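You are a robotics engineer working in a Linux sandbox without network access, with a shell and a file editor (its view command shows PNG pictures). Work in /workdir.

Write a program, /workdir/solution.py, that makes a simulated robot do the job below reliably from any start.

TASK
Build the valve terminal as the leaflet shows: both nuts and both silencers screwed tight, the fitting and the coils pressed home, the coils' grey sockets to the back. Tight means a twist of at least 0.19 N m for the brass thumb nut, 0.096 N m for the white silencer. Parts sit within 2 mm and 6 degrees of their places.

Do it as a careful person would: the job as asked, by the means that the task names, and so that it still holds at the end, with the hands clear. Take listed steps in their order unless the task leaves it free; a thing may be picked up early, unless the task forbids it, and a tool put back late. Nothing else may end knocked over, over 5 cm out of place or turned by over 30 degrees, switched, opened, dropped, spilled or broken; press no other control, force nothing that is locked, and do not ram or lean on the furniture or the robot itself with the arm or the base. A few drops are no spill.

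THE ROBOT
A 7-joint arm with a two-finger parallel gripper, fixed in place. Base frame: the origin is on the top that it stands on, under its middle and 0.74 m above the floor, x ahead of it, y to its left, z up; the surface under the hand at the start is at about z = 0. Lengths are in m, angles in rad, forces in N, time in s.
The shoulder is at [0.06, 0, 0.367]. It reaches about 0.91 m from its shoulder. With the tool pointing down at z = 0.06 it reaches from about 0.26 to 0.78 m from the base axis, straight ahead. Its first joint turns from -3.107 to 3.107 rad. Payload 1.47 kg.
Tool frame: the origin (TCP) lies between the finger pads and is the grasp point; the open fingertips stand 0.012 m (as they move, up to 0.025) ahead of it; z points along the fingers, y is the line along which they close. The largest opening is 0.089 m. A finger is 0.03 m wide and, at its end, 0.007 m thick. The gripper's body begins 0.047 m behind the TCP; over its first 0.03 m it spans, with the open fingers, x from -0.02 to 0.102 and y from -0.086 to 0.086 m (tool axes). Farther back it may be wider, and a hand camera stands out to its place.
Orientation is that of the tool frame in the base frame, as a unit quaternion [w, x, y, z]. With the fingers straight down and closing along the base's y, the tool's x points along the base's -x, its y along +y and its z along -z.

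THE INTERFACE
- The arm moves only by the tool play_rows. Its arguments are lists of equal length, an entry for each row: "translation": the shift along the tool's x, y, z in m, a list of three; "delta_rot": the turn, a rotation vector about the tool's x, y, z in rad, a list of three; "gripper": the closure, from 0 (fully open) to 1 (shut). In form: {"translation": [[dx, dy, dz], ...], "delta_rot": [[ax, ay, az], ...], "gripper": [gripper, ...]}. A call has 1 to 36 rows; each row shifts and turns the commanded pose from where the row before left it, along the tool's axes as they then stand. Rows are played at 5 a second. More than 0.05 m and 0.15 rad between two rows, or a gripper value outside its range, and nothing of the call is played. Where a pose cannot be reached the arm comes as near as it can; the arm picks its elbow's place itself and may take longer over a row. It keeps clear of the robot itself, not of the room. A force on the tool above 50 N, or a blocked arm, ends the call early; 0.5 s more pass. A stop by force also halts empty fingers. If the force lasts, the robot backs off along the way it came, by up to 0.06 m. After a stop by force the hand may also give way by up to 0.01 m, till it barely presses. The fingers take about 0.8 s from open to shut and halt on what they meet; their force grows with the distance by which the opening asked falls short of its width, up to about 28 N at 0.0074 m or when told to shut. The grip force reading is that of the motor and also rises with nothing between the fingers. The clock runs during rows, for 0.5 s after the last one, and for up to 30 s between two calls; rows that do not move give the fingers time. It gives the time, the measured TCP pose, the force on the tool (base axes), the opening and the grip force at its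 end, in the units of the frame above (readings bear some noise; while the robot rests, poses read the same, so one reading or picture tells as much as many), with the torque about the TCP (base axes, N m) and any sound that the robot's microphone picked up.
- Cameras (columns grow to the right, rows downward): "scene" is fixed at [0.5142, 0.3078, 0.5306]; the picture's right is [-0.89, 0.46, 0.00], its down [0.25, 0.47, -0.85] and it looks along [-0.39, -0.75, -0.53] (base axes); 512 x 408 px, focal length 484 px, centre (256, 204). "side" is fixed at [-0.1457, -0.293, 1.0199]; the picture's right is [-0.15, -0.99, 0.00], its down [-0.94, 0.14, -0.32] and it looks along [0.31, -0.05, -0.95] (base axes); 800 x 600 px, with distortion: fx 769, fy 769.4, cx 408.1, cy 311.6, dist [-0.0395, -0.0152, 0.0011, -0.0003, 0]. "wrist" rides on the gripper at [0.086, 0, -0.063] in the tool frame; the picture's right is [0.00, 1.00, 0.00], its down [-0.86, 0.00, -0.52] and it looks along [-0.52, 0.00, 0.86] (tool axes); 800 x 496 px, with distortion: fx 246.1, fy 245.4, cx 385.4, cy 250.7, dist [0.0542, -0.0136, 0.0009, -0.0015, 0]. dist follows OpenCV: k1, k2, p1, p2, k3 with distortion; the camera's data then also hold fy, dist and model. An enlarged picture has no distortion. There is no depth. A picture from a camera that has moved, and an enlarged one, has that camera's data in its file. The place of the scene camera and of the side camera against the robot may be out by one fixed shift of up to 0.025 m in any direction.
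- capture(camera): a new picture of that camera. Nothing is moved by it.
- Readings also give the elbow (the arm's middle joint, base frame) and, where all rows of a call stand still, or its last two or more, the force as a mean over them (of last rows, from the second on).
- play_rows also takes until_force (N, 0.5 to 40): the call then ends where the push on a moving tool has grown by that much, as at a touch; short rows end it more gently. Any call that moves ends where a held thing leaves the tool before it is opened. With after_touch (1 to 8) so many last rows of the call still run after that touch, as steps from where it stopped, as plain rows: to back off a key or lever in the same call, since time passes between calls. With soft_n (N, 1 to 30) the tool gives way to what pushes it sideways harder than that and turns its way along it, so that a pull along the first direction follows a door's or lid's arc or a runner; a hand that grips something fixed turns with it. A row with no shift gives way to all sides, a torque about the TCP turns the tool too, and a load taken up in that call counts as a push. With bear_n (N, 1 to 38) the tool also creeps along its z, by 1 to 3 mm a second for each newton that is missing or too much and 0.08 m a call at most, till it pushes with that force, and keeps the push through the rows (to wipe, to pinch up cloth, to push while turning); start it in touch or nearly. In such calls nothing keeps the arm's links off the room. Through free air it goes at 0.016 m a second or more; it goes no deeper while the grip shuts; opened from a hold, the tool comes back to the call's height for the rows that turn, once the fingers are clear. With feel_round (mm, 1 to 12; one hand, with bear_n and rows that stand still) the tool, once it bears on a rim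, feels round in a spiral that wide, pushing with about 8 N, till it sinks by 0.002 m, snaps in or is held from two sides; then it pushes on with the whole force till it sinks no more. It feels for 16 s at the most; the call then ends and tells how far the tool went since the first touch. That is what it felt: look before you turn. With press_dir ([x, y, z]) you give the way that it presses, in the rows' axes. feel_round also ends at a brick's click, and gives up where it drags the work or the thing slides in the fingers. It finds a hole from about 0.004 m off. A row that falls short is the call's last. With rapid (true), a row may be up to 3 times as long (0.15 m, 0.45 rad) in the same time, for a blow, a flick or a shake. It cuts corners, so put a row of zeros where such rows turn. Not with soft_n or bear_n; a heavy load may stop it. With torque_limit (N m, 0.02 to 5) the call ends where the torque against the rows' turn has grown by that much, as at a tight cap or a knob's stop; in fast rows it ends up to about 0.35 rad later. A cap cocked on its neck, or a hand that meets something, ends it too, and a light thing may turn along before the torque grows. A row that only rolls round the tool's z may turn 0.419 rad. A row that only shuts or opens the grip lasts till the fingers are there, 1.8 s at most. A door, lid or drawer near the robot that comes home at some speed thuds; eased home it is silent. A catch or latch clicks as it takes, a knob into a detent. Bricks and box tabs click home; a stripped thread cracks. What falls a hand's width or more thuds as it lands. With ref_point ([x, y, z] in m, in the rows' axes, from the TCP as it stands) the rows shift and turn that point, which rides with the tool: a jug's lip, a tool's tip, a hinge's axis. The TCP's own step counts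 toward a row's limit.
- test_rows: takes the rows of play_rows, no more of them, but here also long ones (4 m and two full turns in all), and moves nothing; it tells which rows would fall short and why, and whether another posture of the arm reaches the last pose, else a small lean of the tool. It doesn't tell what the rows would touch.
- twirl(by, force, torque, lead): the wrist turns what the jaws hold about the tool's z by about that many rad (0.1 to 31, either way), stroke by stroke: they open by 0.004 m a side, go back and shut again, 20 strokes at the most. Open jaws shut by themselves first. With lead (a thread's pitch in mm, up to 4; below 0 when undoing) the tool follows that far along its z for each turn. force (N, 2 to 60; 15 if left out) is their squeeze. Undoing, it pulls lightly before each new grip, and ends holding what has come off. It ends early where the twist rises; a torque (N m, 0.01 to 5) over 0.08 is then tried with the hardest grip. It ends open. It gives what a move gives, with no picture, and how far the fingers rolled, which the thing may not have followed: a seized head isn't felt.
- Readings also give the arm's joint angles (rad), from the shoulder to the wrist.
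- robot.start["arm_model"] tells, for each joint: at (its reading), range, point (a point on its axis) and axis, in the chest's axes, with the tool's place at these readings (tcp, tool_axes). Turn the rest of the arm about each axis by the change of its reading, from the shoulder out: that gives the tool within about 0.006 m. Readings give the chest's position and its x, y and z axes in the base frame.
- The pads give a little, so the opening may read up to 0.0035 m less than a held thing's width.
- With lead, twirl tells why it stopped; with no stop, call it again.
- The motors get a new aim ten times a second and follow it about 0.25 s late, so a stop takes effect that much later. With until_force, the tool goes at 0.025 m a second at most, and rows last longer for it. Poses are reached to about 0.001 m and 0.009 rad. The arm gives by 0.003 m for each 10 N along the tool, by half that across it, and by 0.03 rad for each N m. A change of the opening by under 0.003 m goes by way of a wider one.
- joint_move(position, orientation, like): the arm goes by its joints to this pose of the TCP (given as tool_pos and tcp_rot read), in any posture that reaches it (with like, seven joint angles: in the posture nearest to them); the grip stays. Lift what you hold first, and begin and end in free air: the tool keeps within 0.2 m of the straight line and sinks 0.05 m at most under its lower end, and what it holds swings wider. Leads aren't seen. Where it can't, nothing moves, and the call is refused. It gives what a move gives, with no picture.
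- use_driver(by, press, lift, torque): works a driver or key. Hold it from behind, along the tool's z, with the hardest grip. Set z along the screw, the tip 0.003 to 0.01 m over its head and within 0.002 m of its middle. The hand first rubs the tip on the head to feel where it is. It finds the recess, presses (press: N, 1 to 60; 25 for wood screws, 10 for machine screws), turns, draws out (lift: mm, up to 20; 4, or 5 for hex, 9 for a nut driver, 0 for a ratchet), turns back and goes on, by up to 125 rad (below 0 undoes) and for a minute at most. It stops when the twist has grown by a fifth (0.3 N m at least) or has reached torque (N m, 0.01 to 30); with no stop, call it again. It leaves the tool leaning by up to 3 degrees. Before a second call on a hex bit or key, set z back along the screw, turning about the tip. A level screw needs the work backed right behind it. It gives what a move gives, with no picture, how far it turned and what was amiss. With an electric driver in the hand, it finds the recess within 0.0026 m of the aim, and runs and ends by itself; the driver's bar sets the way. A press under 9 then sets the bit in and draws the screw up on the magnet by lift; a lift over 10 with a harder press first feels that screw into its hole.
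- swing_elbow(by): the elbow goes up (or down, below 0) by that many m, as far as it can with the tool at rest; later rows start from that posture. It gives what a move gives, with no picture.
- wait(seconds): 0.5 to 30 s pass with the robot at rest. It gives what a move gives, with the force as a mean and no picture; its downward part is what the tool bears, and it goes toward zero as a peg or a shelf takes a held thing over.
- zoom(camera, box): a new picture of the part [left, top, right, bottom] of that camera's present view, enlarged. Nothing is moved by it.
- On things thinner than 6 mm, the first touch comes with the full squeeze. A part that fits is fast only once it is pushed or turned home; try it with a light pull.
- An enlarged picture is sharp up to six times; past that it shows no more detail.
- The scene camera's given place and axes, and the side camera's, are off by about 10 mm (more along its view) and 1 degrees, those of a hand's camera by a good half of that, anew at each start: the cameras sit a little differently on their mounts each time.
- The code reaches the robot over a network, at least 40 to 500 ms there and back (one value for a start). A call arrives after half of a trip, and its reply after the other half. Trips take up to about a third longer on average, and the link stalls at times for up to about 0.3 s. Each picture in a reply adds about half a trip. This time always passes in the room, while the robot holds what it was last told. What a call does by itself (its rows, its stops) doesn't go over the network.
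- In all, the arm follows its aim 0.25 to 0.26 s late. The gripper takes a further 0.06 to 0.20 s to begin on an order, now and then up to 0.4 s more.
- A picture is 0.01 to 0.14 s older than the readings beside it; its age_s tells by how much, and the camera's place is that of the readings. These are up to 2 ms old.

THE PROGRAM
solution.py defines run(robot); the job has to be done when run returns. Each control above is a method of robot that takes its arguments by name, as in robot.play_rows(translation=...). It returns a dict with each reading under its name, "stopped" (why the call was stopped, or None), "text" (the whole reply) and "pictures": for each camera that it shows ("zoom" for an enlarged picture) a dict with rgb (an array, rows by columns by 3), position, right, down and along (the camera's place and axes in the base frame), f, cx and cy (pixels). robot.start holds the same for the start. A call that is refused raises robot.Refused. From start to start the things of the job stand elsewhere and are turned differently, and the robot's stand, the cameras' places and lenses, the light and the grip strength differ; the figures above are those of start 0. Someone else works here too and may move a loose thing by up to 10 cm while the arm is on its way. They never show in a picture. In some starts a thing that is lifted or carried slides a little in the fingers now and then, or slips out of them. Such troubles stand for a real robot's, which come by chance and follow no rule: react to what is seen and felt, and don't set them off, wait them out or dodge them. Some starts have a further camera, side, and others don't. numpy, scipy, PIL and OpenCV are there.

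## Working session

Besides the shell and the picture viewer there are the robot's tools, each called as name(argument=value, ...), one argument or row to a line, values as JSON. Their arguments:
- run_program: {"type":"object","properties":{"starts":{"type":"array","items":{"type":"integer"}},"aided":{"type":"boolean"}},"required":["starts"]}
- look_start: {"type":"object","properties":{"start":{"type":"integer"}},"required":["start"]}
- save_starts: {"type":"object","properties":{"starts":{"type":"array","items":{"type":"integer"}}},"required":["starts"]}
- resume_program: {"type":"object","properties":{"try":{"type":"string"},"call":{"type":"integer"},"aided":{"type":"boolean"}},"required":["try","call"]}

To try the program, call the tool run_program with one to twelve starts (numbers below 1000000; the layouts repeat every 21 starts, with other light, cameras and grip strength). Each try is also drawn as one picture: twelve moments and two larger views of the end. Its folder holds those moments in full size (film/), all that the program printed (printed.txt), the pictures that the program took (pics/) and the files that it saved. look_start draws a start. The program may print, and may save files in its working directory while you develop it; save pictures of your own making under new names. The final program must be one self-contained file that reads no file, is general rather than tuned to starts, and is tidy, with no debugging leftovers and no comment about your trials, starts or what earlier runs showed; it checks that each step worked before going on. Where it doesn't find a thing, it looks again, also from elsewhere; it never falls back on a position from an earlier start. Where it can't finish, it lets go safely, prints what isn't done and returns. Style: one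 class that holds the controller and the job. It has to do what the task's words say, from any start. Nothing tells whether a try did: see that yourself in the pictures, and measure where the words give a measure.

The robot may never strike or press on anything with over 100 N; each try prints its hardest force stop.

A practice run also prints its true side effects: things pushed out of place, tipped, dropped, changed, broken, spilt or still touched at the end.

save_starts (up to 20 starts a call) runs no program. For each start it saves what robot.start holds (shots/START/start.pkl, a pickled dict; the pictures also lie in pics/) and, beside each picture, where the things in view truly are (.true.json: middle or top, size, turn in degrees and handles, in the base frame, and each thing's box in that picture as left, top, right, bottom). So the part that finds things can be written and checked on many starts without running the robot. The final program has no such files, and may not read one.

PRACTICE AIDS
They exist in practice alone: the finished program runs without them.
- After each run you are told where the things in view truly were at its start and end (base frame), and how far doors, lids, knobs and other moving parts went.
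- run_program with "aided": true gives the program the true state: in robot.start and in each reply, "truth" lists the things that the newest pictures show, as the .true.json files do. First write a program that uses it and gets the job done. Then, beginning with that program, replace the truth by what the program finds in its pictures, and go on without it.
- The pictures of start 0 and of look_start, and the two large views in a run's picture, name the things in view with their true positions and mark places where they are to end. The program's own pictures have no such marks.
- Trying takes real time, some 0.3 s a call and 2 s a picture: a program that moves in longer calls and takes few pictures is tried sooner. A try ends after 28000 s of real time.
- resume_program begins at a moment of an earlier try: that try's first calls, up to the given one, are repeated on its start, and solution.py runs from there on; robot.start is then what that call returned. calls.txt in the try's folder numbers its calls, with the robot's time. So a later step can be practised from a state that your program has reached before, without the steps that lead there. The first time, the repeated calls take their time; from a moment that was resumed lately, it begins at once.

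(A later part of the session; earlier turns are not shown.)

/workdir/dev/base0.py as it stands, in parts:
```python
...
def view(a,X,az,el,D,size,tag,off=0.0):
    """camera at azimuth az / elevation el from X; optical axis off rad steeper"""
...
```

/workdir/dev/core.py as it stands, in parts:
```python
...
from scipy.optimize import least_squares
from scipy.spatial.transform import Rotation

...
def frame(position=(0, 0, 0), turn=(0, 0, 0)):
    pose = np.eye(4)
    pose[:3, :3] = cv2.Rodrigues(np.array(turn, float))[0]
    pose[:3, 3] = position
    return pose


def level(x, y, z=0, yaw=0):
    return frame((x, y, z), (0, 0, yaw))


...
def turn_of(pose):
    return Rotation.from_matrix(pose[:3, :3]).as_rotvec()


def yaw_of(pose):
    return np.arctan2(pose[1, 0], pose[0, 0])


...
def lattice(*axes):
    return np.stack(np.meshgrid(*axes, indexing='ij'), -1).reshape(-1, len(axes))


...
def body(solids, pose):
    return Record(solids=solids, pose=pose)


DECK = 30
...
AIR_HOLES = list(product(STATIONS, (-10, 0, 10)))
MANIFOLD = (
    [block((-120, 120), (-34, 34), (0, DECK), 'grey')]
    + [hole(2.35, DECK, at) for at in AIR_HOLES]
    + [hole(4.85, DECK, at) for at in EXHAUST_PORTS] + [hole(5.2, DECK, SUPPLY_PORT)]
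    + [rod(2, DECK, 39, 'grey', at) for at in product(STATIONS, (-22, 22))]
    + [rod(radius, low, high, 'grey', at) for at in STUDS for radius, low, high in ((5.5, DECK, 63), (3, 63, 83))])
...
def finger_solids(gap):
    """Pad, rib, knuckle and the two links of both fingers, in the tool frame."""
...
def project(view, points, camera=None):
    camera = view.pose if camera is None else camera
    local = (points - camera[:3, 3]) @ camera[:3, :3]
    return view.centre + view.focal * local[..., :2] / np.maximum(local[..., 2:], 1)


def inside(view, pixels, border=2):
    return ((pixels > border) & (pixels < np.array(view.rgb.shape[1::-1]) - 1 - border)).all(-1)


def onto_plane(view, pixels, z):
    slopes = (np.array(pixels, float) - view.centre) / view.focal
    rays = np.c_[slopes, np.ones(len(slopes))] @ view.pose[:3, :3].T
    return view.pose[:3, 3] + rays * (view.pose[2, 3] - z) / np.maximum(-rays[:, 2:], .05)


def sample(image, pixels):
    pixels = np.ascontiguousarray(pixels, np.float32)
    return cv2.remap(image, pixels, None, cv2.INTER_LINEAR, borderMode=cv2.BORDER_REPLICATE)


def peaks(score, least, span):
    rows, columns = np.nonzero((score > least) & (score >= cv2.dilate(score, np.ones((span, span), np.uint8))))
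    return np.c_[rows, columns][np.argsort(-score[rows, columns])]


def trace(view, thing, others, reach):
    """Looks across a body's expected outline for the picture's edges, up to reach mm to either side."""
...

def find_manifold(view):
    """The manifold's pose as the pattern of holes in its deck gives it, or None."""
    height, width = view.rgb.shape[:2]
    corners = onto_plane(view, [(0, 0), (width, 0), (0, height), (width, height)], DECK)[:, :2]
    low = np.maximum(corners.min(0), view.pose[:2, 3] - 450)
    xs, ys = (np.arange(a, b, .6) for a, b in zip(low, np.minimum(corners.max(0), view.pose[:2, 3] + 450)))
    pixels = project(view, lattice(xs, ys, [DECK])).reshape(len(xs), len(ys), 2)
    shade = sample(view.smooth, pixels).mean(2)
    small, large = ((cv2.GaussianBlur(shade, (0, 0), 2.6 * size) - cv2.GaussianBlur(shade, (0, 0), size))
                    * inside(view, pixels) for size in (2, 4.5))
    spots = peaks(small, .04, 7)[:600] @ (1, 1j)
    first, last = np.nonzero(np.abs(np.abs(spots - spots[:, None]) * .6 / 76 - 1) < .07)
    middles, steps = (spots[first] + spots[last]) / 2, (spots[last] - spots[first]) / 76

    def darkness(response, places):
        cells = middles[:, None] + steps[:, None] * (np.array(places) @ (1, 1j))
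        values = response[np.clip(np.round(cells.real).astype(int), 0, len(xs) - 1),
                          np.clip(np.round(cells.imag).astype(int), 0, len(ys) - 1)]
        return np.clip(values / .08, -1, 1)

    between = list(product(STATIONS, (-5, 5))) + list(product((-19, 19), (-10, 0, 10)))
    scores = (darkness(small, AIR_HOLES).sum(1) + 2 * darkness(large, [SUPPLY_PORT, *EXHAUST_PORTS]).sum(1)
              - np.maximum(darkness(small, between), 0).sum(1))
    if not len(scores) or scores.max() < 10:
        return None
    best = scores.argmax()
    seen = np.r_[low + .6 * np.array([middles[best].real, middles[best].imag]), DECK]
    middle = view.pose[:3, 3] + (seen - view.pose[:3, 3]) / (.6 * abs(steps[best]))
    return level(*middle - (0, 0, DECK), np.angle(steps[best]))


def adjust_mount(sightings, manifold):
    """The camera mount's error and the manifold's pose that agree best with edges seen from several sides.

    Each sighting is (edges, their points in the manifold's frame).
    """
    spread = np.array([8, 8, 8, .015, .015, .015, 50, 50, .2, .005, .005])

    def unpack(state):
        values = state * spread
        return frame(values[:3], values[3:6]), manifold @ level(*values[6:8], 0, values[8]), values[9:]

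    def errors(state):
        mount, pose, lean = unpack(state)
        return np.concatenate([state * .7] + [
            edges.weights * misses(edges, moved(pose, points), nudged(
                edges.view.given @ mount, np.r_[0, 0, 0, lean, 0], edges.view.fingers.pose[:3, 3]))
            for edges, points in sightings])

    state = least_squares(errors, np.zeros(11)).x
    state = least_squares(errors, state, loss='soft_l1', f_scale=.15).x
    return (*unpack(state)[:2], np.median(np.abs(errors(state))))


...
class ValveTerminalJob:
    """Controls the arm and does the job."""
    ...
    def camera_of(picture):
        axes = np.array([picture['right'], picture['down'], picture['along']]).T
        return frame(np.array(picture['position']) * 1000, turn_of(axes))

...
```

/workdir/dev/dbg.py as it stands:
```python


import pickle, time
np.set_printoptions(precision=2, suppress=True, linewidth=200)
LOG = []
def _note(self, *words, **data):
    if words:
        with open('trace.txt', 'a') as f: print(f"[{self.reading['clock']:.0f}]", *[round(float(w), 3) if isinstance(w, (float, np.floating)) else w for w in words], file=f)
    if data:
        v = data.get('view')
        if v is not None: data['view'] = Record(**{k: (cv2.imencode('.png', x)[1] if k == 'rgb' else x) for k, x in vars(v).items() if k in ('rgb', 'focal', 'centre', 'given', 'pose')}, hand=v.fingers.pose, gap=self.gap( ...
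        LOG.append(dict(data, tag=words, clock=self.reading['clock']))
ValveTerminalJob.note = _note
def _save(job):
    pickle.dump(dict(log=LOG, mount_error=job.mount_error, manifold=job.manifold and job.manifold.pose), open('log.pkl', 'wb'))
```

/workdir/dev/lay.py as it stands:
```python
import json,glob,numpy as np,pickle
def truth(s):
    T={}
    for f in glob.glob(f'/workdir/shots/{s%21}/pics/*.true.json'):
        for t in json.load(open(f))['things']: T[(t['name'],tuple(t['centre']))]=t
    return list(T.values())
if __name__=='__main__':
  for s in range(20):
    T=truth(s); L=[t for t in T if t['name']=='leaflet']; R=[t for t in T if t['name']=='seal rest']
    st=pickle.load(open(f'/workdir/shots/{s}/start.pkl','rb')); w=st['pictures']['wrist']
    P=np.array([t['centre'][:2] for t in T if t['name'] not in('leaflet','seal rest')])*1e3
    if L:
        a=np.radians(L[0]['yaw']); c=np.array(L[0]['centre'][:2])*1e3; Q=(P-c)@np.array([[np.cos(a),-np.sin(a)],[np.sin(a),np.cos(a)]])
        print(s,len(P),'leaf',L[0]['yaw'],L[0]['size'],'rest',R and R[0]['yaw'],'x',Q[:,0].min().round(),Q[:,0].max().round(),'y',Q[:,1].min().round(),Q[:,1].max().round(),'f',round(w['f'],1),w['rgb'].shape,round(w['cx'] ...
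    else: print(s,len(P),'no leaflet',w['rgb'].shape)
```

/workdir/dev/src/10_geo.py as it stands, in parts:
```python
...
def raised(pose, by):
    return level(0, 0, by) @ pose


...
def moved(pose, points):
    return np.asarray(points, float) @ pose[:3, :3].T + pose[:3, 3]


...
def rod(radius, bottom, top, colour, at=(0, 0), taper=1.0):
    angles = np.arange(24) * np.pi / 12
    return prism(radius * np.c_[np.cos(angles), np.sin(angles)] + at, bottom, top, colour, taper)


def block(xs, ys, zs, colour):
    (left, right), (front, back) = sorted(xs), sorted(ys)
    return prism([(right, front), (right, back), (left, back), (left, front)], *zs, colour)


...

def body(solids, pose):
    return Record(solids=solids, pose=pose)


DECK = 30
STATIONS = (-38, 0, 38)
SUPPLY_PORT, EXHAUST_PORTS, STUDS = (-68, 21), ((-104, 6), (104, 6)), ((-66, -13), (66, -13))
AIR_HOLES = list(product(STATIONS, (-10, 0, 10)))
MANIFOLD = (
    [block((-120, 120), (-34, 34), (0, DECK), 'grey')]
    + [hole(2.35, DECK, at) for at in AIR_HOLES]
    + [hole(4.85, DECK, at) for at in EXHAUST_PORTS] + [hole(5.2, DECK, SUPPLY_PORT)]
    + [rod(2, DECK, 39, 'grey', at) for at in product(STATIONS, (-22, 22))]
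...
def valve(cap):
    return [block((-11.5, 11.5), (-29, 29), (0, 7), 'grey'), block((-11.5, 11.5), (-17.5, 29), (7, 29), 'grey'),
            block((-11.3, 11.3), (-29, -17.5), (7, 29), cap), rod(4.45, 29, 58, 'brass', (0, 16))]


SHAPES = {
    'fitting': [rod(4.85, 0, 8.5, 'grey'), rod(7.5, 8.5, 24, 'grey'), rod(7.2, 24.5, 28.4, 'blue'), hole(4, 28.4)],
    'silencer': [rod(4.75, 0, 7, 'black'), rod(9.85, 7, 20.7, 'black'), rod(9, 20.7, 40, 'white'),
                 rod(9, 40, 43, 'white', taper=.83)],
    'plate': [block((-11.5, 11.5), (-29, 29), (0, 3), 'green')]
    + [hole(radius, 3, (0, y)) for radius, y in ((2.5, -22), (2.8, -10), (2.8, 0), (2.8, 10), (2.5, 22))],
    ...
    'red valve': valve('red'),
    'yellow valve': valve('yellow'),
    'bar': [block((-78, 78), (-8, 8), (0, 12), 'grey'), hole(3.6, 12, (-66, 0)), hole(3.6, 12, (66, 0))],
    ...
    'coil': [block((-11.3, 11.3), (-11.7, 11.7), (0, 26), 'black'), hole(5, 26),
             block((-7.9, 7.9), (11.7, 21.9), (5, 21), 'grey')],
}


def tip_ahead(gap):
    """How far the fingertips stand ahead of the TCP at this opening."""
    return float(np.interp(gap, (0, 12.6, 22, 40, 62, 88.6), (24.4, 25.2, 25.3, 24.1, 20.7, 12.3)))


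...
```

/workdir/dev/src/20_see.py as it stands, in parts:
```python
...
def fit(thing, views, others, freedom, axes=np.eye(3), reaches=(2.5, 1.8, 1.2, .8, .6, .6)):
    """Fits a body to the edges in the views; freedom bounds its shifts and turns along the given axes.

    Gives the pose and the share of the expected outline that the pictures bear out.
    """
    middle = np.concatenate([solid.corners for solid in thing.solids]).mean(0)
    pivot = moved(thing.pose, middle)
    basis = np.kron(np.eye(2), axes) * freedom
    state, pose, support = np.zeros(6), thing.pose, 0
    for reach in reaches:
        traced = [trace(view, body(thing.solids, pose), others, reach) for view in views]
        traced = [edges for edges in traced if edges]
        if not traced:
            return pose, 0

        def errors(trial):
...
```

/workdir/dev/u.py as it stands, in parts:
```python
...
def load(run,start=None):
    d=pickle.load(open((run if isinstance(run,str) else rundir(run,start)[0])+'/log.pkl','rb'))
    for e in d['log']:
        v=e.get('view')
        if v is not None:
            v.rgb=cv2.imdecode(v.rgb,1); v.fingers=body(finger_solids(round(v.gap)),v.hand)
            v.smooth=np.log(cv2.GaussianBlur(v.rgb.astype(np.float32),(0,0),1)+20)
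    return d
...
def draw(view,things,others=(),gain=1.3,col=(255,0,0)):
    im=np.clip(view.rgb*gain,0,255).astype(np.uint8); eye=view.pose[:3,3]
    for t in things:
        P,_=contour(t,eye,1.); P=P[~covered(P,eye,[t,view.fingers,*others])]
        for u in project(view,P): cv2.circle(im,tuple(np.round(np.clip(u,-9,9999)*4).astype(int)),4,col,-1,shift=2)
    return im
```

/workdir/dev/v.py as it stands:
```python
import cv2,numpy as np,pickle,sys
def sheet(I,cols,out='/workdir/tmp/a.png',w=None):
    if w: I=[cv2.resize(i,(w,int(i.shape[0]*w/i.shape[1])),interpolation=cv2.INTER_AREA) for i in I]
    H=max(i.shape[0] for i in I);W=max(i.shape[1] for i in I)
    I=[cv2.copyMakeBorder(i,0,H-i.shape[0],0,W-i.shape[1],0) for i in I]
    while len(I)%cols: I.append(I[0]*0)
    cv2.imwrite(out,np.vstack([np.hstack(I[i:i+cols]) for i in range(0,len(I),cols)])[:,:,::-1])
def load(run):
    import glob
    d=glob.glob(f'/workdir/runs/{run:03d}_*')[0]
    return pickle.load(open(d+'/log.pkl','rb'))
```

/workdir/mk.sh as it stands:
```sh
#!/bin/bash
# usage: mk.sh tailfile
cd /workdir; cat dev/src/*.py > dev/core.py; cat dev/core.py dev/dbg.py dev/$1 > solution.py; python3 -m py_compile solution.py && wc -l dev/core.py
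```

View /workdir/tmp/a.png

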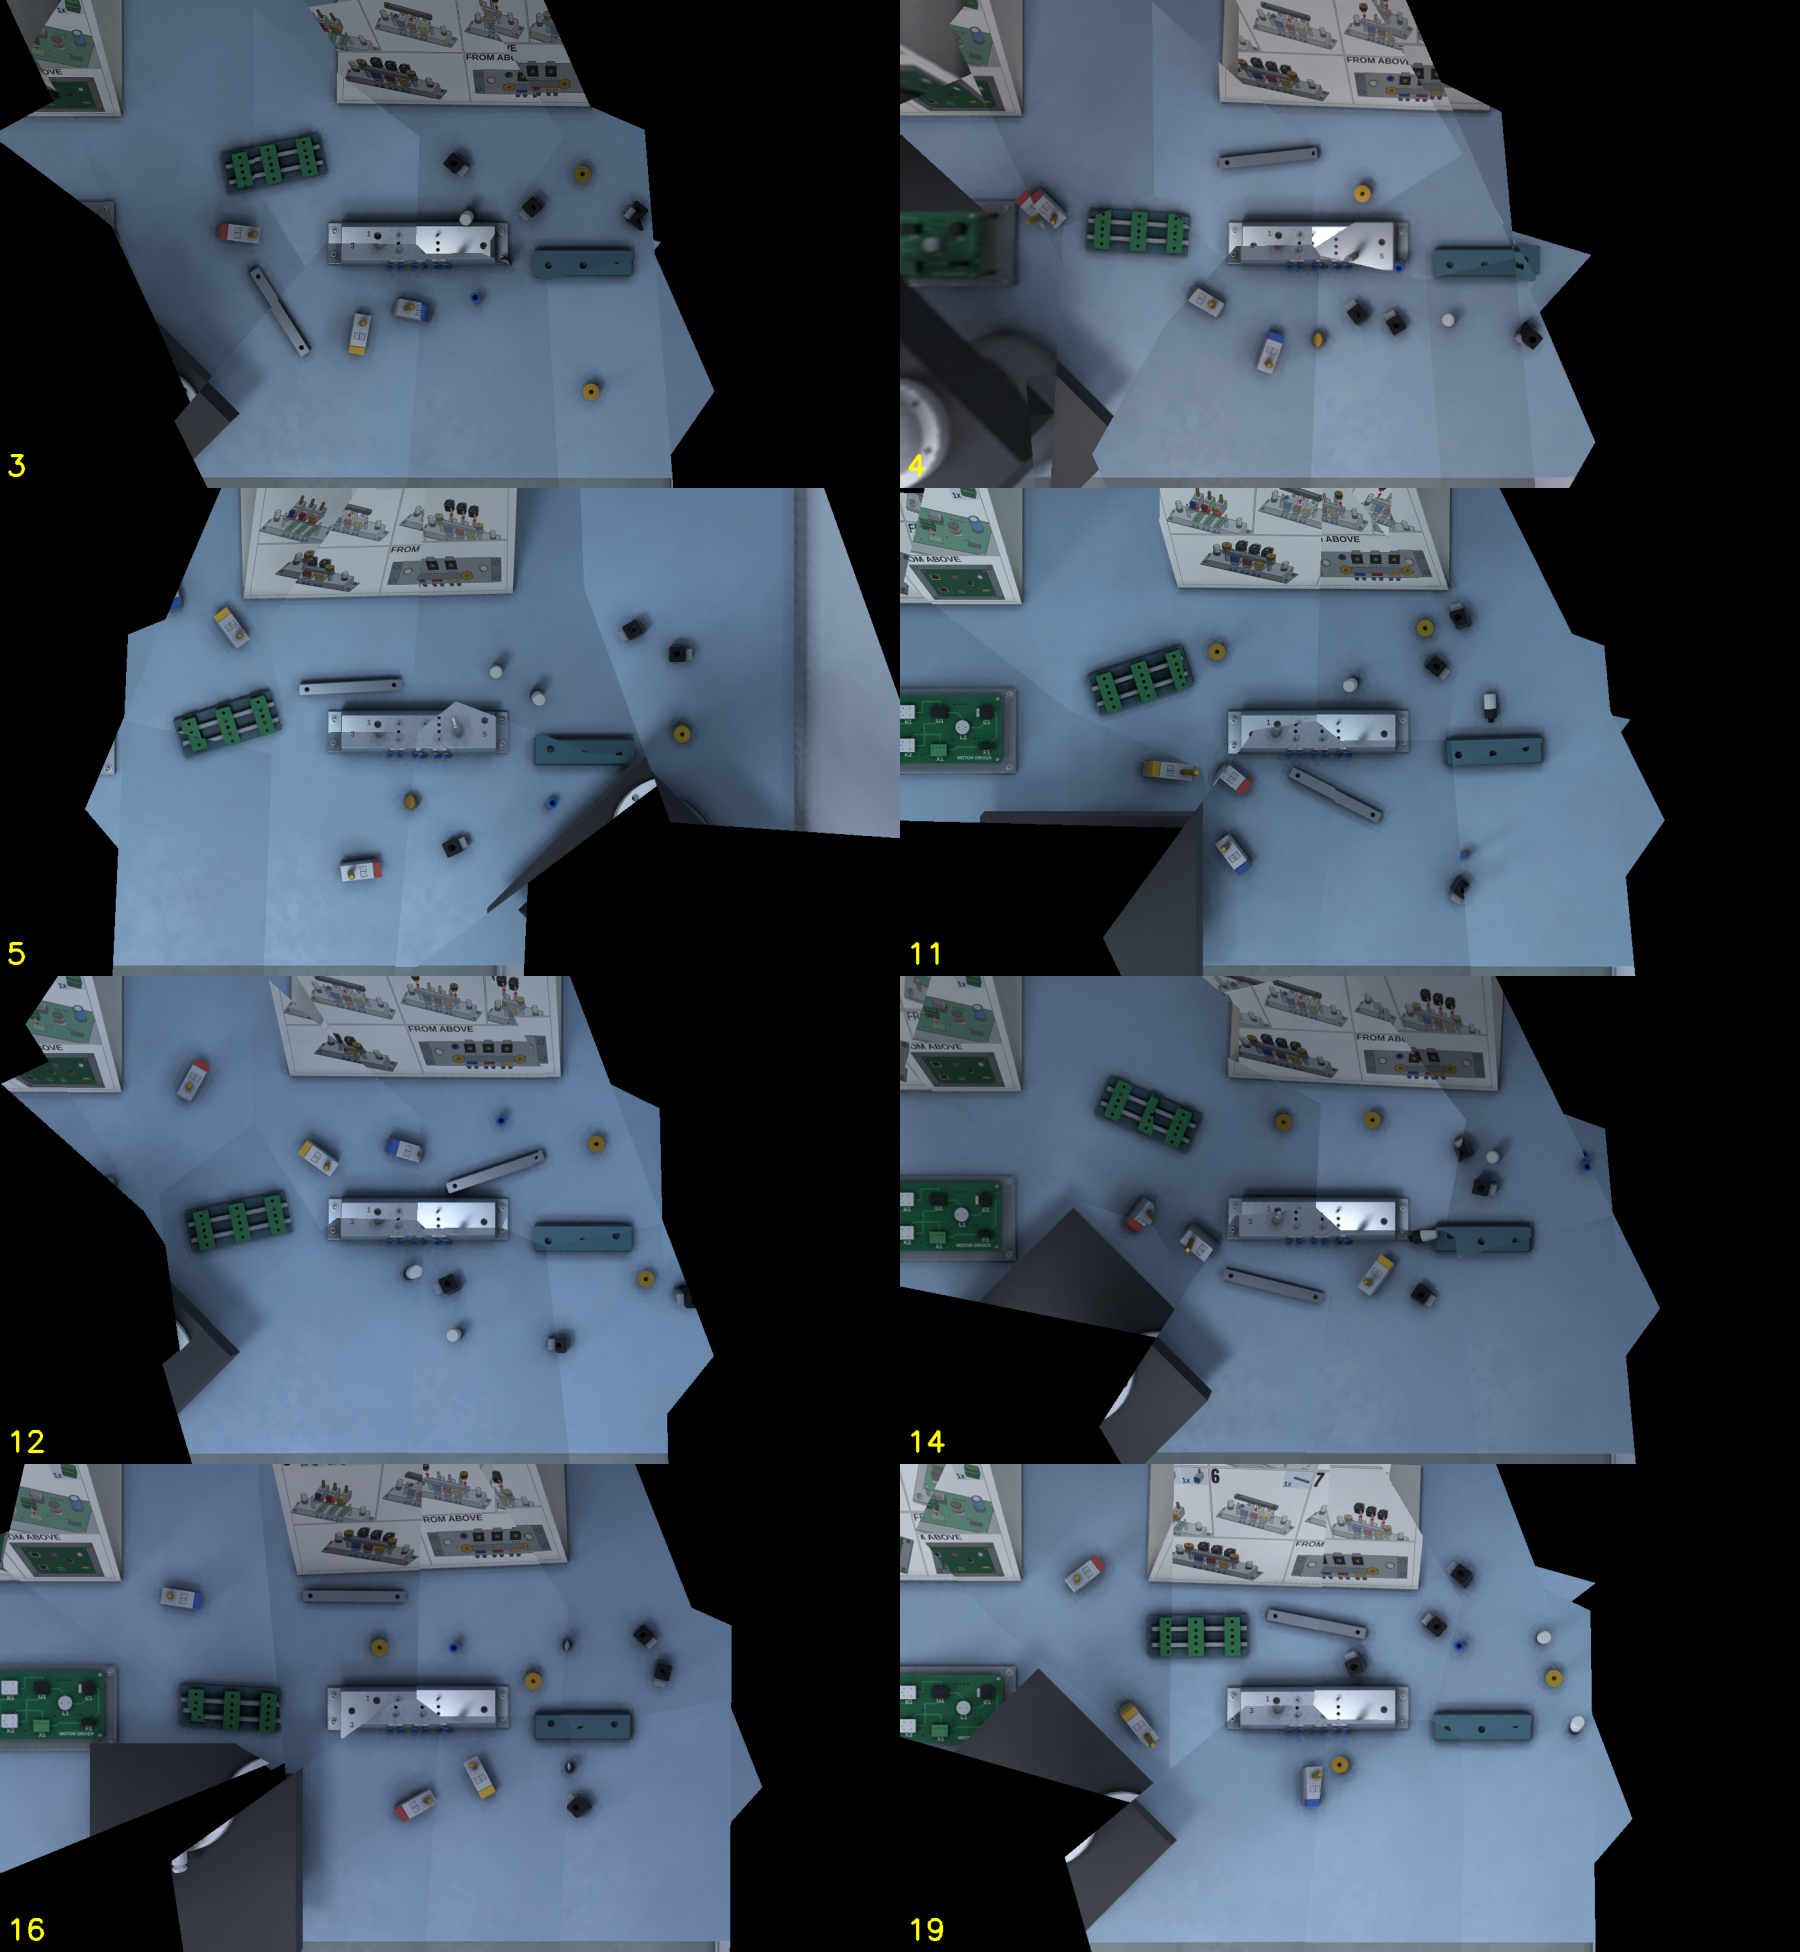

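```bash
cd /workdir
cat >> dev/u.py <<'E'
def picview(f,mount_error=np.eye(4)):
    j=json.load(open(f[:-4]+'.json')); rgb=cv2.imread(f)[:,:,::-1].copy(); given=ValveTerminalJob.camera_of(j)
    mount=frame((86,0,-63),turn_of(np.array([[0,1,0],[-0.8559,0,-0.5172],[-0.5172,0,0.8559]]).T))
    return Record(rgb=rgb,focal=j['f'],centre=np.array([j['cx'],j['cy']]),smooth=np.log(cv2.GaussianBlur(rgb.astype(np.float32),(0,0),1)+20),given=given,pose=given@mount_error,fingers=body(finger_solids(89),given@inv(mount)))
E
python3 - <<'E'
p='/workdir/dev/src/20_see.py'; s=open(p).read()
a=s.index('def find_manifold'); b=s.index('def adjust_mount')
s=s[:a]+'''def find_manifold(view):
    """The manifold's pose in this view, guessed from its grid of air holes and proved by its edges, or None."""
    height, width = view.rgb.shape[:2]
    corners = onto_plane(view, [(0, 0), (width, 0), (0, height), (width, height)], DECK)[:, :2]
    low, cell = np.maximum(corners.min(0), view.pose[:2, 3] - 450), .6
    xs, ys = (np.arange(a, b, cell) for a, b in zip(low, np.minimum(corners.max(0), view.pose[:2, 3] + 450)))
    pixels = project(view, lattice(xs, ys, [DECK])).reshape(len(xs), len(ys), 2)
    shade = sample(view.smooth, pixels).mean(2)
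    dark = (cv2.GaussianBlur(shade, (0, 0), 5) - cv2.GaussianBlur(shade, (0, 0), 2)) * inside(view, pixels)
    spots = low @ (1, 1j) + cell * peaks(dark, .05, 7)[:700] @ (1, 1j)
    first, last = np.nonzero(np.abs(np.abs(spots - spots[:, None]) / 76 - 1) < .16)
    if not len(first):
        return None
    middles, steps = (spots[first] + spots[last]) / 2, (spots[last] - spots[first]) / 76
    grid = np.array(AIR_HOLES) @ (1, 1j)
    nearest = cKDTree(np.c_[spots.real, spots.imag])
    places = middles[:, None] + steps[:, None] * grid
    distances, matches = nearest.query(np.stack([places.real, places.imag], -1))
    scores = np.maximum(0, 1 - (distances / 2) ** 2).sum(1)
    best, most = None, .45
    for index in np.argsort(-scores)[:6]:
        if scores[index] < 6:
            break
        used = distances[index] < 2
        step, middle = np.polyfit(grid[used], spots[matches[index, used]], 1)
        seen = view.pose[:3, 3] + ((middle.real, middle.imag, DECK) - view.pose[:3, 3]) / abs(step)
        guess = body(MANIFOLD, level(*seen - (0, 0, DECK), np.angle(step)))
        pose, support = fit(guess, [view], [], (5, 5, 5, .02, .02, .03), reaches=(3.5, 2.5, 1.8, 1.2, .8, .6))
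        if support > most:
            best, most = pose, support
    return best


'''+s[b:]
open(p,'w').write(s)
p='/workdir/dev/src/10_geo.py'; s=open(p).read()
s=s.replace("from scipy.spatial.transform","from scipy.spatial import cKDTree\nfrom scipy.spatial.transform")
open(p,'w').write(s)
E
cat > tmp/q.py <<'E'
exec(open('/workdir/dev/u.py').read())
_fit=fit; S=[]
def fit(*a,**k):
    r=_fit(*a,**k); S.append(round(r[1],2)); return r
for s,n in ((17,7),(1,7),(4,9),(5,3),(16,4),(14,3)):
  for f in sorted(glob.glob(f'runs/016_start{s}/pics/*zoom.png'))[:n]:
    t=time.time(); S.clear(); p=find_manifold(picview(f)); print(s,f[-12:-9],None if p is None else (p[:3,3].round(),round(yaw_of(p),3)),[float(x) for x in S],round(time.time()-t,1))
E
python3 tmp/q.py | sed 's/np.float64//;s/array//'
```

```text
17 004 (([ 460., -104.,   15.]), (-0.786)) [0.4699999988079071, 0.6200000047683716, 0.18000000715255737, 0.2199999988079071] 2.5
17 007 (([ 460., -105.,   15.]), (-0.786)) [0.47999998927116394, 0.6700000166893005, 0.15000000596046448, 0.1899999976158142] 0.7
17 009 (([ 449., -101.,   12.]), (-0.786)) [0.699999988079071, 0.5600000023841858, 0.23000000417232513, 0.23999999463558197] 0.7
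17 012 (([ 453., -105.,   12.]), (-0.786)) [0.5299999713897705, 0.7300000190734863, 0.25999999046325684, 0.25999999046325684] 1.0
17 014 (([ 458., -103.,   12.]), (-0.786)) [0.6299999952316284, 0.8100000023841858] 0.7
17 017 (([456., -98.,  13.]), (-0.786)) [0.8500000238418579, 0.6600000262260437] 0.6
17 019 (([451., -97.,  14.]), (-0.786)) [0.6000000238418579, 0.7599999904632568, 0.23999999463558197, 0.2199999988079071] 0.9
1 003 (([466., -95.,   5.]), (-0.787)) [0.46000000834465027, 0.5699999928474426, 0.20000000298023224, 0.20999999344348907, 0.18000000715255737, 0.15000000596046448] 0.8
1 006 (([467., -94.,   4.]), (-0.786)) [0.46000000834465027, 0.6299999952316284, 0.18000000715255737, 0.18000000715255737] 0.5
1 008 (([ 451., -112.,    2.]), (-0.786)) [0.7400000095367432, 0.6100000143051147, 0.1899999976158142, 0.20999999344348907] 0.5
1 011 (([ 464., -107.,    1.]), (-0.787)) [0.6399999856948853, 0.5299999713897705, 0.2199999988079071, 0.2199999988079071] 0.5
1 013 (([464., -95.,   1.]), (-0.787)) [0.75, 0.5899999737739563] 0.3
1 016 (([452., -92.,   1.]), (-0.785)) [0.6299999952316284, 0.800000011920929, 0.3499999940395355, 0.3199999928474426] 0.6
1 018 (([ 444., -101.,    3.]), (-0.786)) [0.7799999713897705, 0.6399999856948853, 0.20999999344348907, 0.23000000417232513] 1.3
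4 003 None [] 0.6
4 006 None [] 0.1
4 008 None [] 0.4
4 011 None [] 0.2
4 013 None [] 0.3
4 016 None [] 0.1
4 018 None [] 0.1
4 021 None [] 0.2
4 024 None [] 0.2
5 004 (([387., 117.,   0.]), (-2.359)) [0.7300000190734863, 0.5899999737739563, 0.4000000059604645, 0.4300000071525574] 0.6
5 007 (([398., 109.,  -0.]), (-2.357)) [0.8399999737739563, 0.6299999952316284, 0.23999999463558197, 0.25, 0.20999999344348907, 0.30000001192092896] 0.9
5 010 (([397., 118.,  -0.]), (-2.357)) [0.8600000143051147, 0.6800000071525574, 0.2199999988079071, 0.17000000178813934] 0.5
16 003 None [] 0.1
16 006 (([ 195., -297.,   -1.]), (-1.566)) [0.6100000143051147, 0.8100000023841858] 0.5
16 008 (([ 203., -297.,   -1.]), (-1.566)) [0.6100000143051147, 0.8299999833106995, 0.23000000417232513, 0.20000000298023224, 0.20000000298023224, 0.25999999046325684] 0.7
16 011 (([ 202., -290.,   -1.]), (-1.566)) [0.800000011920929, 0.6399999856948853, 0.20999999344348907, 0.23000000417232513] 0.6
14 004 (([419., -64.,  -2.]), (-0.785)) [0.8100000023841858, 0.5799999833106995, 0.20000000298023224, 0.25999999046325684] 0.5
14 007 (([418., -64.,  -1.]), (-0.784)) [0.5799999833106995, 0.800000011920929, 0.2199999988079071, 0.18000000715255737] 0.6
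14 010 (([420., -64.,  -2.]), (-0.784)) [0.6200000047683716, 0.75, 0.23000000417232513, 0.2199999988079071] 0.5
```

```bash
cd /workdir; cat >> dev/u.py <<'E'
import lay
KIND={'green seal plate':'plate','clamp bar':'bar','black solenoid coil':'coil','brass thumb nut':'nut','white silencer':'silencer','blue supply fitting':'fitting'}
def true_parts(s):
    out=[]
    for t in lay.truth(s):
        k=KIND.get(t['name'],t['name'])
        if k in SHAPES and not t.get('tilt'):
            P=level(t['centre'][0]*1e3,t['centre'][1]*1e3,t['foot_top_z'][0]*1e3,np.radians(t['yaw']))
            if k=='coil': P=P@frame((0,-5,0))
            if not any(o.kind==k and norm(o.pose-P)<5 for o in out): out.append(Record(kind=k,solids=SHAPES[k],pose=P))
    return out
E
cat >> dev/src/10_geo.py <<'E'


def paint(thing, eye, points):
    """The colour of the body's solid that the eye sees first toward each point; '' where it sees none."""
    into = inv(thing.pose)
    start, rays = moved(into, eye), moved(into, points) - moved(into, eye)
    depth, colours = np.full(len(points), np.inf), np.full(len(points), '', 'U8')
    for solid in thing.solids:
        slope = rays @ solid.normals.T + 1e-9
        crossing = (solid.levels - solid.normals @ start) / slope
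        entry = np.where(slope < 0, crossing, 0).max(1)
        hit = (entry < np.where(slope > 0, crossing, np.inf).min(1)) & (entry < depth)
        depth[hit], colours[hit] = entry[hit], solid.colour
    return colours
E
cat > tmp/q.py <<'E'
exec(open('/workdir/dev/u.py').read())
D={}; sup={}
for s in (1,3,4,5,11,12,14,16,19):
    d=load(16,s); V=[e['view'] for e in d['log'] if e['tag'][0]=='scan' and e['view']]
    tab=np.median(np.concatenate([v.rgb[::8,::8].reshape(-1,3) for v in V]),0); T=true_parts(s)
    print(s,tab,[int(np.median(v.rgb[...,1])) for v in V])
    for v in V:
        L=np.log(cv2.GaussianBlur(v.rgb.astype(np.float32),(0,0),1)+5)-np.log(tab+5).astype(np.float32)
        F=np.stack([L[...,0]-L[...,1],L[...,2]-L[...,1],L[...,1]],-1); k=norm(F[...,:2],axis=2)<.05; F[...,2]-=np.median(F[...,2][k])
        for t in T+[Record(kind='man',solids=MANIFOLD[:1],pose=d['manifold'])]:
            if not inside(v,project(v,t.pose[:3,3]),40) or norm(t.pose[:2,3]-v.pose[:2,3])>230: continue
            P,su=fit(t,[v],[],(4,4,.5,1e-3,1e-3,.05),reaches=(4,3,2,1.5,1)); sup.setdefault(t.kind,[]).append((su,*(P-t.pose)[:2,3]))
            if su<.45: continue
            xs=np.arange(-90,90,1.); G=lattice(xs,xs,[15])+np.r_[P[:2,3],0]; c=paint(body(t.solids,P),v.pose[:3,3],G).reshape(180,180); px=project(v,G).reshape(180,180,2); f=sample(F,px); ins=inside(v,px)
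            for col in np.unique(c):
                m=(cv2.erode((c==col).astype(np.uint8),np.ones((3,3)))>0)&ins
                if col=='': m&=cv2.dilate((c!='').astype(np.uint8),np.ones((15,15)))>0
                if m.any(): D.setdefault((t.kind.split()[-1] if col else 'ring',str(col)),[]).append(f[m])
for k in sorted(D):
    f=np.concatenate(D[k]); print(k,len(f),*[np.percentile(f[:,i],[3,20,50,80,97]) for i in range(3)])
for k,v in sup.items(): v=np.array(v); print(k,np.percentile(v[:,0],[0,10,50]),np.percentile(norm(v[:,1:],axis=1),[50,90,100]))
pickle.dump(D,open('tmp/col.pkl','wb'))
E
python3 tmp/q.py
```

```text
1 [ 79.  96. 116.] [87, 88, 100, 95, 99, 94, 109, 95]
3 [ 84. 102. 121.] [98, 99, 107, 106, 100, 101, 97, 103]
4 [102. 115. 135.] [116, 104, 118, 112, 117, 135, 117, 106]
5 [101. 128. 155.] [135, 138, 136, 135, 129, 112, 123]
11 [ 92. 116. 142.] [104, 121, 128, 101, 109, 115, 125, 127]
12 [ 96. 119. 149.] [111, 114, 118, 123, 114, 124, 127, 119]
14 [ 79.  96. 116.] [85, 93, 93, 97, 95, 112, 99, 94]
16 [ 92. 110. 137.] [102, 106, 102, 109, 115, 115, 109, 117]
19 [114. 136. 162.] [121, 121, 153, 139, 137, 146, 138, 139]
('bar', 'grey') 34928 [0.02 0.06 0.07 0.08 0.09] [-0.06 -0.04 -0.03 -0.02  0.  ] [-0.52 -0.34 -0.23 -0.15  0.04]
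('bar', 'hole') 524 [-0.12 -0.06 -0.02  0.01  0.05] [0.01 0.03 0.06 0.09 0.15] [-2.55 -1.81 -1.36 -1.13 -0.82]
('coil', 'black') 21162 [-0.06  0.    0.06  0.09  0.11] [-0.07 -0.03 -0.01  0.03  0.07] [-1.84 -1.63 -1.48 -1.27 -0.94]
('coil', 'grey') 6180 [0.01 0.06 0.08 0.09 0.1 ] [-0.08 -0.06 -0.05 -0.04  0.  ] [-0.85 -0.51 -0.3  -0.18 -0.08]
('coil', 'hole') 2062 [-0.09 -0.02  0.05  0.12  0.21] [-0.14 -0.05  0.01  0.06  0.12] [-3.13 -2.92 -2.57 -2.11 -1.64]
('fitting', 'blue') 601 [-0.94 -0.77 -0.59 -0.38 -0.07] [0.23 0.39 0.47 0.53 0.56] [-0.78 -0.65 -0.57 -0.43 -0.22]
('fitting', 'grey') 591 [-0.1  -0.03 -0.01  0.    0.08] [-0.08 -0.01  0.01  0.06  0.17] [-0.83 -0.73 -0.65 -0.55 -0.46]
('fitting', 'hole') 326 [-0.93 -0.71 -0.37 -0.07  0.04] [0.08 0.29 0.5  0.68 0.77] [-2.53 -2.21 -1.71 -1.4  -0.91]
('man', 'grey') 561961 [-0.02  0.06  0.08  0.1   0.13] [-0.15 -0.08 -0.05 -0.03  0.02] [-0.73 -0.23 -0.04  0.23  0.69]
('nut', 'brass') 11744 [0.17 0.31 0.35 0.36 0.37] [-1.11 -1.08 -1.04 -0.81 -0.41] [-0.76 -0.41 -0.29 -0.19  0.12]
('nut', 'hole') 465 [0.16 0.29 0.46 0.55 0.62] [-1.97 -1.69 -1.43 -0.53 -0.29] [-2.42 -1.66 -1.27 -1.   -0.72]
('plate', 'green') 59408 [-0.69 -0.65 -0.6  -0.54 -0.47] [-0.53 -0.51 -0.49 -0.47 -0.43] [-0.61 -0.44 -0.35 -0.29 -0.24]
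('plate', 'hole') 1806 [-0.97 -0.8  -0.53 -0.24 -0.06] [-0.62 -0.52 -0.34 -0.23 -0.14] [-2.1  -1.61 -1.25 -1.   -0.78]
('ring', '') 421252 [-0.28 -0.05 -0.03 -0.01  0.06] [-0.06  0.    0.02  0.04  0.07] [-1.35 -0.82 -0.41 -0.18 -0.02]
('silencer', 'black') 1241 [-0.08 -0.05 -0.02  0.01  0.08] [-0.04  0.01  0.04  0.06  0.09] [-1.82 -1.59 -1.37 -1.13 -0.22]
('silencer', 'white') 9969 [0.06 0.09 0.1  0.11 0.13] [-0.13 -0.11 -0.1  -0.09 -0.06] [-0.34 -0.08  0.16  0.25  0.32]
('valve', 'blue') 3700 [-0.4  -0.35 -0.3  -0.21 -0.12] [0.28 0.38 0.45 0.49 0.51] [-0.99 -0.65 -0.57 -0.51 -0.43]
('valve', 'brass') 5622 [0.16 0.23 0.27 0.31 0.35] [-1.07 -0.95 -0.77 -0.52 -0.24] [-0.83 -0.68 -0.53 -0.24  0.02]
('valve', 'grey') 49158 [-0.01  0.06  0.09  0.1   0.12] [-0.09 -0.07 -0.06 -0.03  0.03] [-0.59 -0.26 -0.05  0.08  0.29]
('valve', 'red') 4092 [0.44 0.69 0.82 0.89 0.93] [-0.13 -0.11 -0.1  -0.05  0.02] [-1.22 -0.98 -0.79 -0.7  -0.5 ]
('valve', 'yellow') 4902 [0.21 0.29 0.33 0.35 0.36] [-1.04 -0.96 -0.85 -0.65 -0.37] [-0.74 -0.44 -0.13 -0.01  0.12]
plate [0.62 0.67 0.77] [1.28 1.81 2.46]
blue valve [0.48 0.61 0.68] [0.95 1.43 1.55]
bar [0.55 0.62 0.83] [1.08 1.9  2.03]
man [0.61 0.62 0.68] [0.98 1.87 2.1 ]
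red valve [0.47 0.56 0.69] [1.34 2.15 3.45]
yellow valve [0.51 0.57 0.73] [1.74 2.24 2.49]
silencer [0.4  0.52 0.59] [1.37 2.03 2.25]
coil [0.51 0.55 0.65] [1.22 2.28 2.76]
nut [0.54 0.65 0.75] [1.55 2.31 3.06]
fitting [0.37 0.4  0.54] [1.56 3.39 3.7 ]
```

```bash
cd /workdir; python3 - <<'E'
p='/workdir/dev/src/10_geo.py'; s=open(p).read()
s=s[:s.index('\n\ndef paint(')]
s=s.replace("""             block((-7.9, 7.9), (11.7, 21.9), (5, 21), 'grey')],
}
""","""             block((-7.9, 7.9), (11.7, 21.9), (5, 21), 'grey')],
    'rest': [block((-78, 78), (-32, 32), (0, 6), 'teal')]
    + [block((-76, 76), (y - 3, y + 3), (6, 16), 'grey') for y in (-12, 12)],
    'holder': [block((-75, 75), (-22, 22), (0, 14), 'teal')],
}
STAND = [block((-140, 140), (-125, 235), (60, 100), 'black'), rod(100, 0, 60, 'black'),
         rod(66, 100, 450, 'white', (60, 0)), rod(25, 100, 900, 'black', (-100, 190))]
""")
s=s.replace("valve('yellow')","valve('brass')")
s=s.replace("""def body(solids, pose):
    return Record(solids=solids, pose=pose)
""","""def body(solids, pose):
    return Record(solids=solids, pose=pose)


def corners_of(solids):
    return np.concatenate([solid.corners for solid in solids])


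def middle_of(solids):
    corners = corners_of(solids)
    return (corners.min(0) + corners.max(0)) / 2
""")
open(p,'w').write(s)
p='/workdir/dev/src/20_see.py'; s=open(p).read()
s=s.replace("""    middle = np.concatenate([solid.corners for solid in thing.solids]).mean(0)
    pivot = moved(thing.pose, middle)
""","""    pivot = moved(thing.pose, middle_of(thing.solids))
""")
open(p,'w').write(s)
E
cat > dev/src/30_find.py <<'E'


# Finding things by their colours

COLOURS = ('grey', 'white', 'black', 'hole', 'brass', 'red', 'blue', 'green', 'teal')
CHART_SIZE, CHART_ORIGIN = (1300, 1150), (650, 650)


def ramp(values, zero, one):
    return np.clip((values - zero) / (one - zero), 0, 1)


def hues(rgb):
    """Red and blue against green, and the brightness, all as logarithms."""
    red, green, blue = np.moveaxis(np.log(rgb.astype(np.float32) + 5), -1, 0)
    return np.stack([red - green, blue - green, green], -1)


def paint(view, thing, shape, corner=(0, 0)):
    """A picture of the body as the view would show it, as numbers of COLOURS counted from one."""
    labels = np.zeros(shape, np.uint8)
    eye = moved(inv(thing.pose), view.pose[:3, 3])
    for solid in sorted(thing.solids, key=lambda solid: (solid.colour == 'hole', -norm(solid.corners.mean(0) - eye))):
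        if solid.colour != 'hole' or eye[2] > solid.levels[-1]:
            pixels = np.clip(project(view, moved(thing.pose, solid.corners)) - corner, -9999, 9999)
            cv2.fillConvexPoly(labels, cv2.convexHull(np.round(pixels * 16).astype(np.int32)),
                               COLOURS.index(solid.colour) + 1, shift=4)
    return labels


def grown(mask, by):
    disc = cv2.getStructuringElement(cv2.MORPH_ELLIPSE, (2 * by + 1, 2 * by + 1))
    return cv2.dilate(mask.astype(np.float32), disc)


def plan_view(view, chart, grey, table):
    """The view redrawn from straight above on the chart's millimetre grid, split into colours."""
    height, width = view.rgb.shape[:2]
    corners = moved(chart, onto_plane(view, [(0, 0), (width, 0), (0, height), (width, height)], 0))[:, :2]
    eye = moved(chart, view.pose[:3, 3])
    low = np.clip(np.maximum(corners.min(0), eye[:2] - 1.8 * eye[2]), 0, np.array(CHART_SIZE) - 8).astype(int)
    high = np.clip(np.minimum(corners.max(0), eye[:2] + 1.8 * eye[2]), low + 8, CHART_SIZE).astype(int)
    cells = lattice(np.arange(low[1], high[1]), np.arange(low[0], high[0]), [0])[:, [1, 0, 2]]
    pixels = project(view, moved(inv(chart), cells)).reshape(*(high - low)[::-1], 2)
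    blurred = cv2.GaussianBlur(view.rgb.astype(np.float32), (0, 0), max(.7, view.focal / eye[2] / 2.5))
    plan = Record(source=view, focal=eye[2], centre=eye[:2] - low, window=np.s_[low[1]:high[1], low[0]:high[0]],
                  pose=inv(chart) @ frame(eye) @ np.diag([1., 1, -1, 1]), rgb=sample(blurred, pixels))
    plan.valid = inside(view, pixels) & (grown(paint(plan, view.fingers, pixels.shape[:2]), 2) == 0)
    seen = hues(plan.rgb)
    hue, toward_table = seen[..., :2] - grey[:2], table[:2] - grey[:2]
    red, blue, pale = hue[..., 0], hue[..., 1], ramp(norm(hue, axis=-1), .34, .24)
    like_table = ramp(hue @ toward_table / (toward_table @ toward_table), .4, .8)
    bare = plan.valid & (pale * like_table > .9)
    light = seen[..., 2] - (np.median(seen[bare][:, 2]) if bare.mean() > .15 else table[2])
    dark = ramp(light, -.8, -1.15)
    plan.tints = {name: (tint * plan.valid).astype(np.float32) for name, tint in dict(
        table=pale * like_table * ramp(light, -1.25, -.95),
        grey=pale * (1 - like_table) * (1 - dark),
        white=pale * (1 - like_table) * ramp(light, -.4, -.05),
        black=dark * ramp(norm(hue, axis=-1), .4, .28),
        hole=ramp(light, -.6, -1),
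        brass=ramp(blue, -.2, -.45) * ramp(red, -.1, .05),
        red=ramp(red, .25, .45) * ramp(blue, -.45, -.25),
        blue=ramp(blue - red, .4, .62) * ramp(blue, .18, .33),
        green=ramp(red, -.28, -.45) * ramp(blue, -.17, -.3),
        teal=ramp(red, -.17, -.26) * ramp(blue, -.25, -.14) * ramp(blue, .25, .15)).items()}
    plan.tints['ground'] = np.maximum(plan.tints['table'], plan.tints['teal']) + np.float32(.5) * ~plan.valid
    plan.known = np.zeros(plan.valid.shape, bool)
    return plan


def explain(plan, thing):
    """Takes a known body out of a plan view, so that its colours are not taken for another's."""
    mask = grown(paint(plan, thing, plan.valid.shape), 1) > 0
    plan.known |= mask
    for name in COLOURS:
        plan.tints[name][mask] = np.minimum(plan.tints[name][mask], .4)
    plan.tints['ground'][mask] = .9


def seeds(plan, colour, size, z):
    """Places at height z where the plan view has a patch of that colour about that many mm across."""
    found = peaks(cv2.GaussianBlur(plan.tints[colour], (0, 0), size / 3), .45, 2 * size + 1)
    by_ground = cv2.blur(plan.tints['ground'] * plan.valid, (71, 71))
    kept = []
    for cell in found:
        if by_ground[tuple(cell)] > .15 and all(norm(cell - other) > 1.5 * size for other in kept):
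            kept.append(cell)
    return onto_plane(plan, np.array(kept)[:, ::-1], z) if kept else []


def likeness(plan, thing, reach):
    """How well the colours fit a body that may be shifted by up to reach mm, and its best pose."""
    middle = moved(thing.pose, middle_of(thing.solids))
    pixels = project(plan, moved(thing.pose, corners_of(thing.solids)))
    corner = np.floor(pixels.min(0)).astype(int) - 7
    width, height = np.ceil(pixels.max(0)).astype(int) + 7 - corner
    labels = paint(plan, thing, (height, width), corner)
    masks = {COLOURS[code - 1]: labels == code for code in np.unique(labels) if code}
    shares = {name: mask.sum() ** (.3 if name == 'hole' else .4) for name, mask in masks.items()}
    shares = {name: .7 * share / sum(shares.values()) for name, share in shares.items()}
    masks['ground'], shares['ground'] = grown(labels > 0, 6) > grown(labels > 0, 1), .3
    crop = np.float32([[1, 0, reach - corner[0]], [0, 1, reach - corner[1]]])
    scores = sum(cv2.matchTemplate(
        cv2.warpAffine(plan.tints[name], crop, (int(width + 2 * reach), int(height + 2 * reach)), flags=cv2.INTER_NEAREST),
        np.float32(mask * shares[name] / mask.sum()), cv2.TM_CCORR) for name, mask in masks.items())
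    _, score, _, best = cv2.minMaxLoc(scores)
    shift = onto_plane(plan, [project(plan, middle) + best - reach], middle[2])[0] - middle
    return score, frame(shift) @ thing.pose


def lying(solids, turn):
    """The pose of a body turned over like this, resting on the level with its middle above the origin."""
    pose = frame(turn=np.radians(turn)) @ frame(-middle_of(solids))
    return raised(pose, -moved(pose, corners_of(solids))[:, 2].min())


def match(plan, solids, rest, spot, reach, yaws):
    """The best score and pose of a body that rests like this near the spot."""
    def turned(yaw):
        return likeness(plan, body(solids, level(*spot, yaw) @ rest), reach) + (yaw,)

    _, pose, yaw = max(map(turned, yaws), key=lambda result: result[0])
    spot, reach = np.r_[moved(pose, middle_of(solids))[:2], spot[2]], 6
    return max(map(turned, yaw + np.radians([0] if len(yaws) == 1 else [-6, -3, 0, 3, 6])),
               key=lambda result: result[0])[:2]
E
cat > tmp/q.py <<'E'
exec(open('/workdir/dev/u.py').read())
d=load(16,14); V=[e['view'] for e in d['log'] if e['tag'][0]=='scan' and e['view']]; M=d['manifold']
C=[e for e in d['log'] if e['tag'][0]=='cal']
chart=level(*CHART_ORIGIN)@inv(M)
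G=lattice(np.arange(-110,110,4.),np.arange(-28,28,4.),[30])
gs=[np.median(hues(sample(e['view'].rgb,project(e['view'],moved(e['pose'],G))[None]))[0],0) for e in C]; print(np.array(gs))
grey=np.median(gs,0); table=np.median(np.concatenate([hues(v.rgb[::8,::8]).reshape(-1,3) for v in V]),0); print(grey,table)
pal=dict(table=(0,0,90),grey=(128,128,128),white=(127,127,127),black=(255,0,255),brass=(255,200,0),red=(255,0,0),blue=(0,100,255),green=(0,255,0),teal=(0,200,200))
I=[]
for v in (V[0],V[2],V[5],V[6]):
    t=time.time(); p=plan_view(v,chart,grey,table); print(time.time()-t,p.rgb.shape)
    I+=[np.clip(sum(p.tints[k][...,None]*np.array(c) for k,c in pal.items()),0,255).astype(np.uint8)[::-1]]
I+=[draw(V[0],[body(STAND,np.eye(4))]),draw(V[3],[body(STAND,np.eye(4))])]
sheet(I,2,w=750)
E
python3 tmp/q.py
```

```text
[[-0.11  0.15  4.62]
 [-0.11  0.15  4.63]
 [-0.09  0.1   4.93]
 [-0.11  0.15  4.75]
 [-0.11  0.14  4.71]]
[-0.11  0.15  4.71] [-0.21  0.21  4.62]
3.6516671180725098 (634, 936, 3)
0.4113891124725342 (689, 798, 3)
0.25992751121520996 (825, 776, 3)
1.229424238204956 (1089, 924, 3)
```

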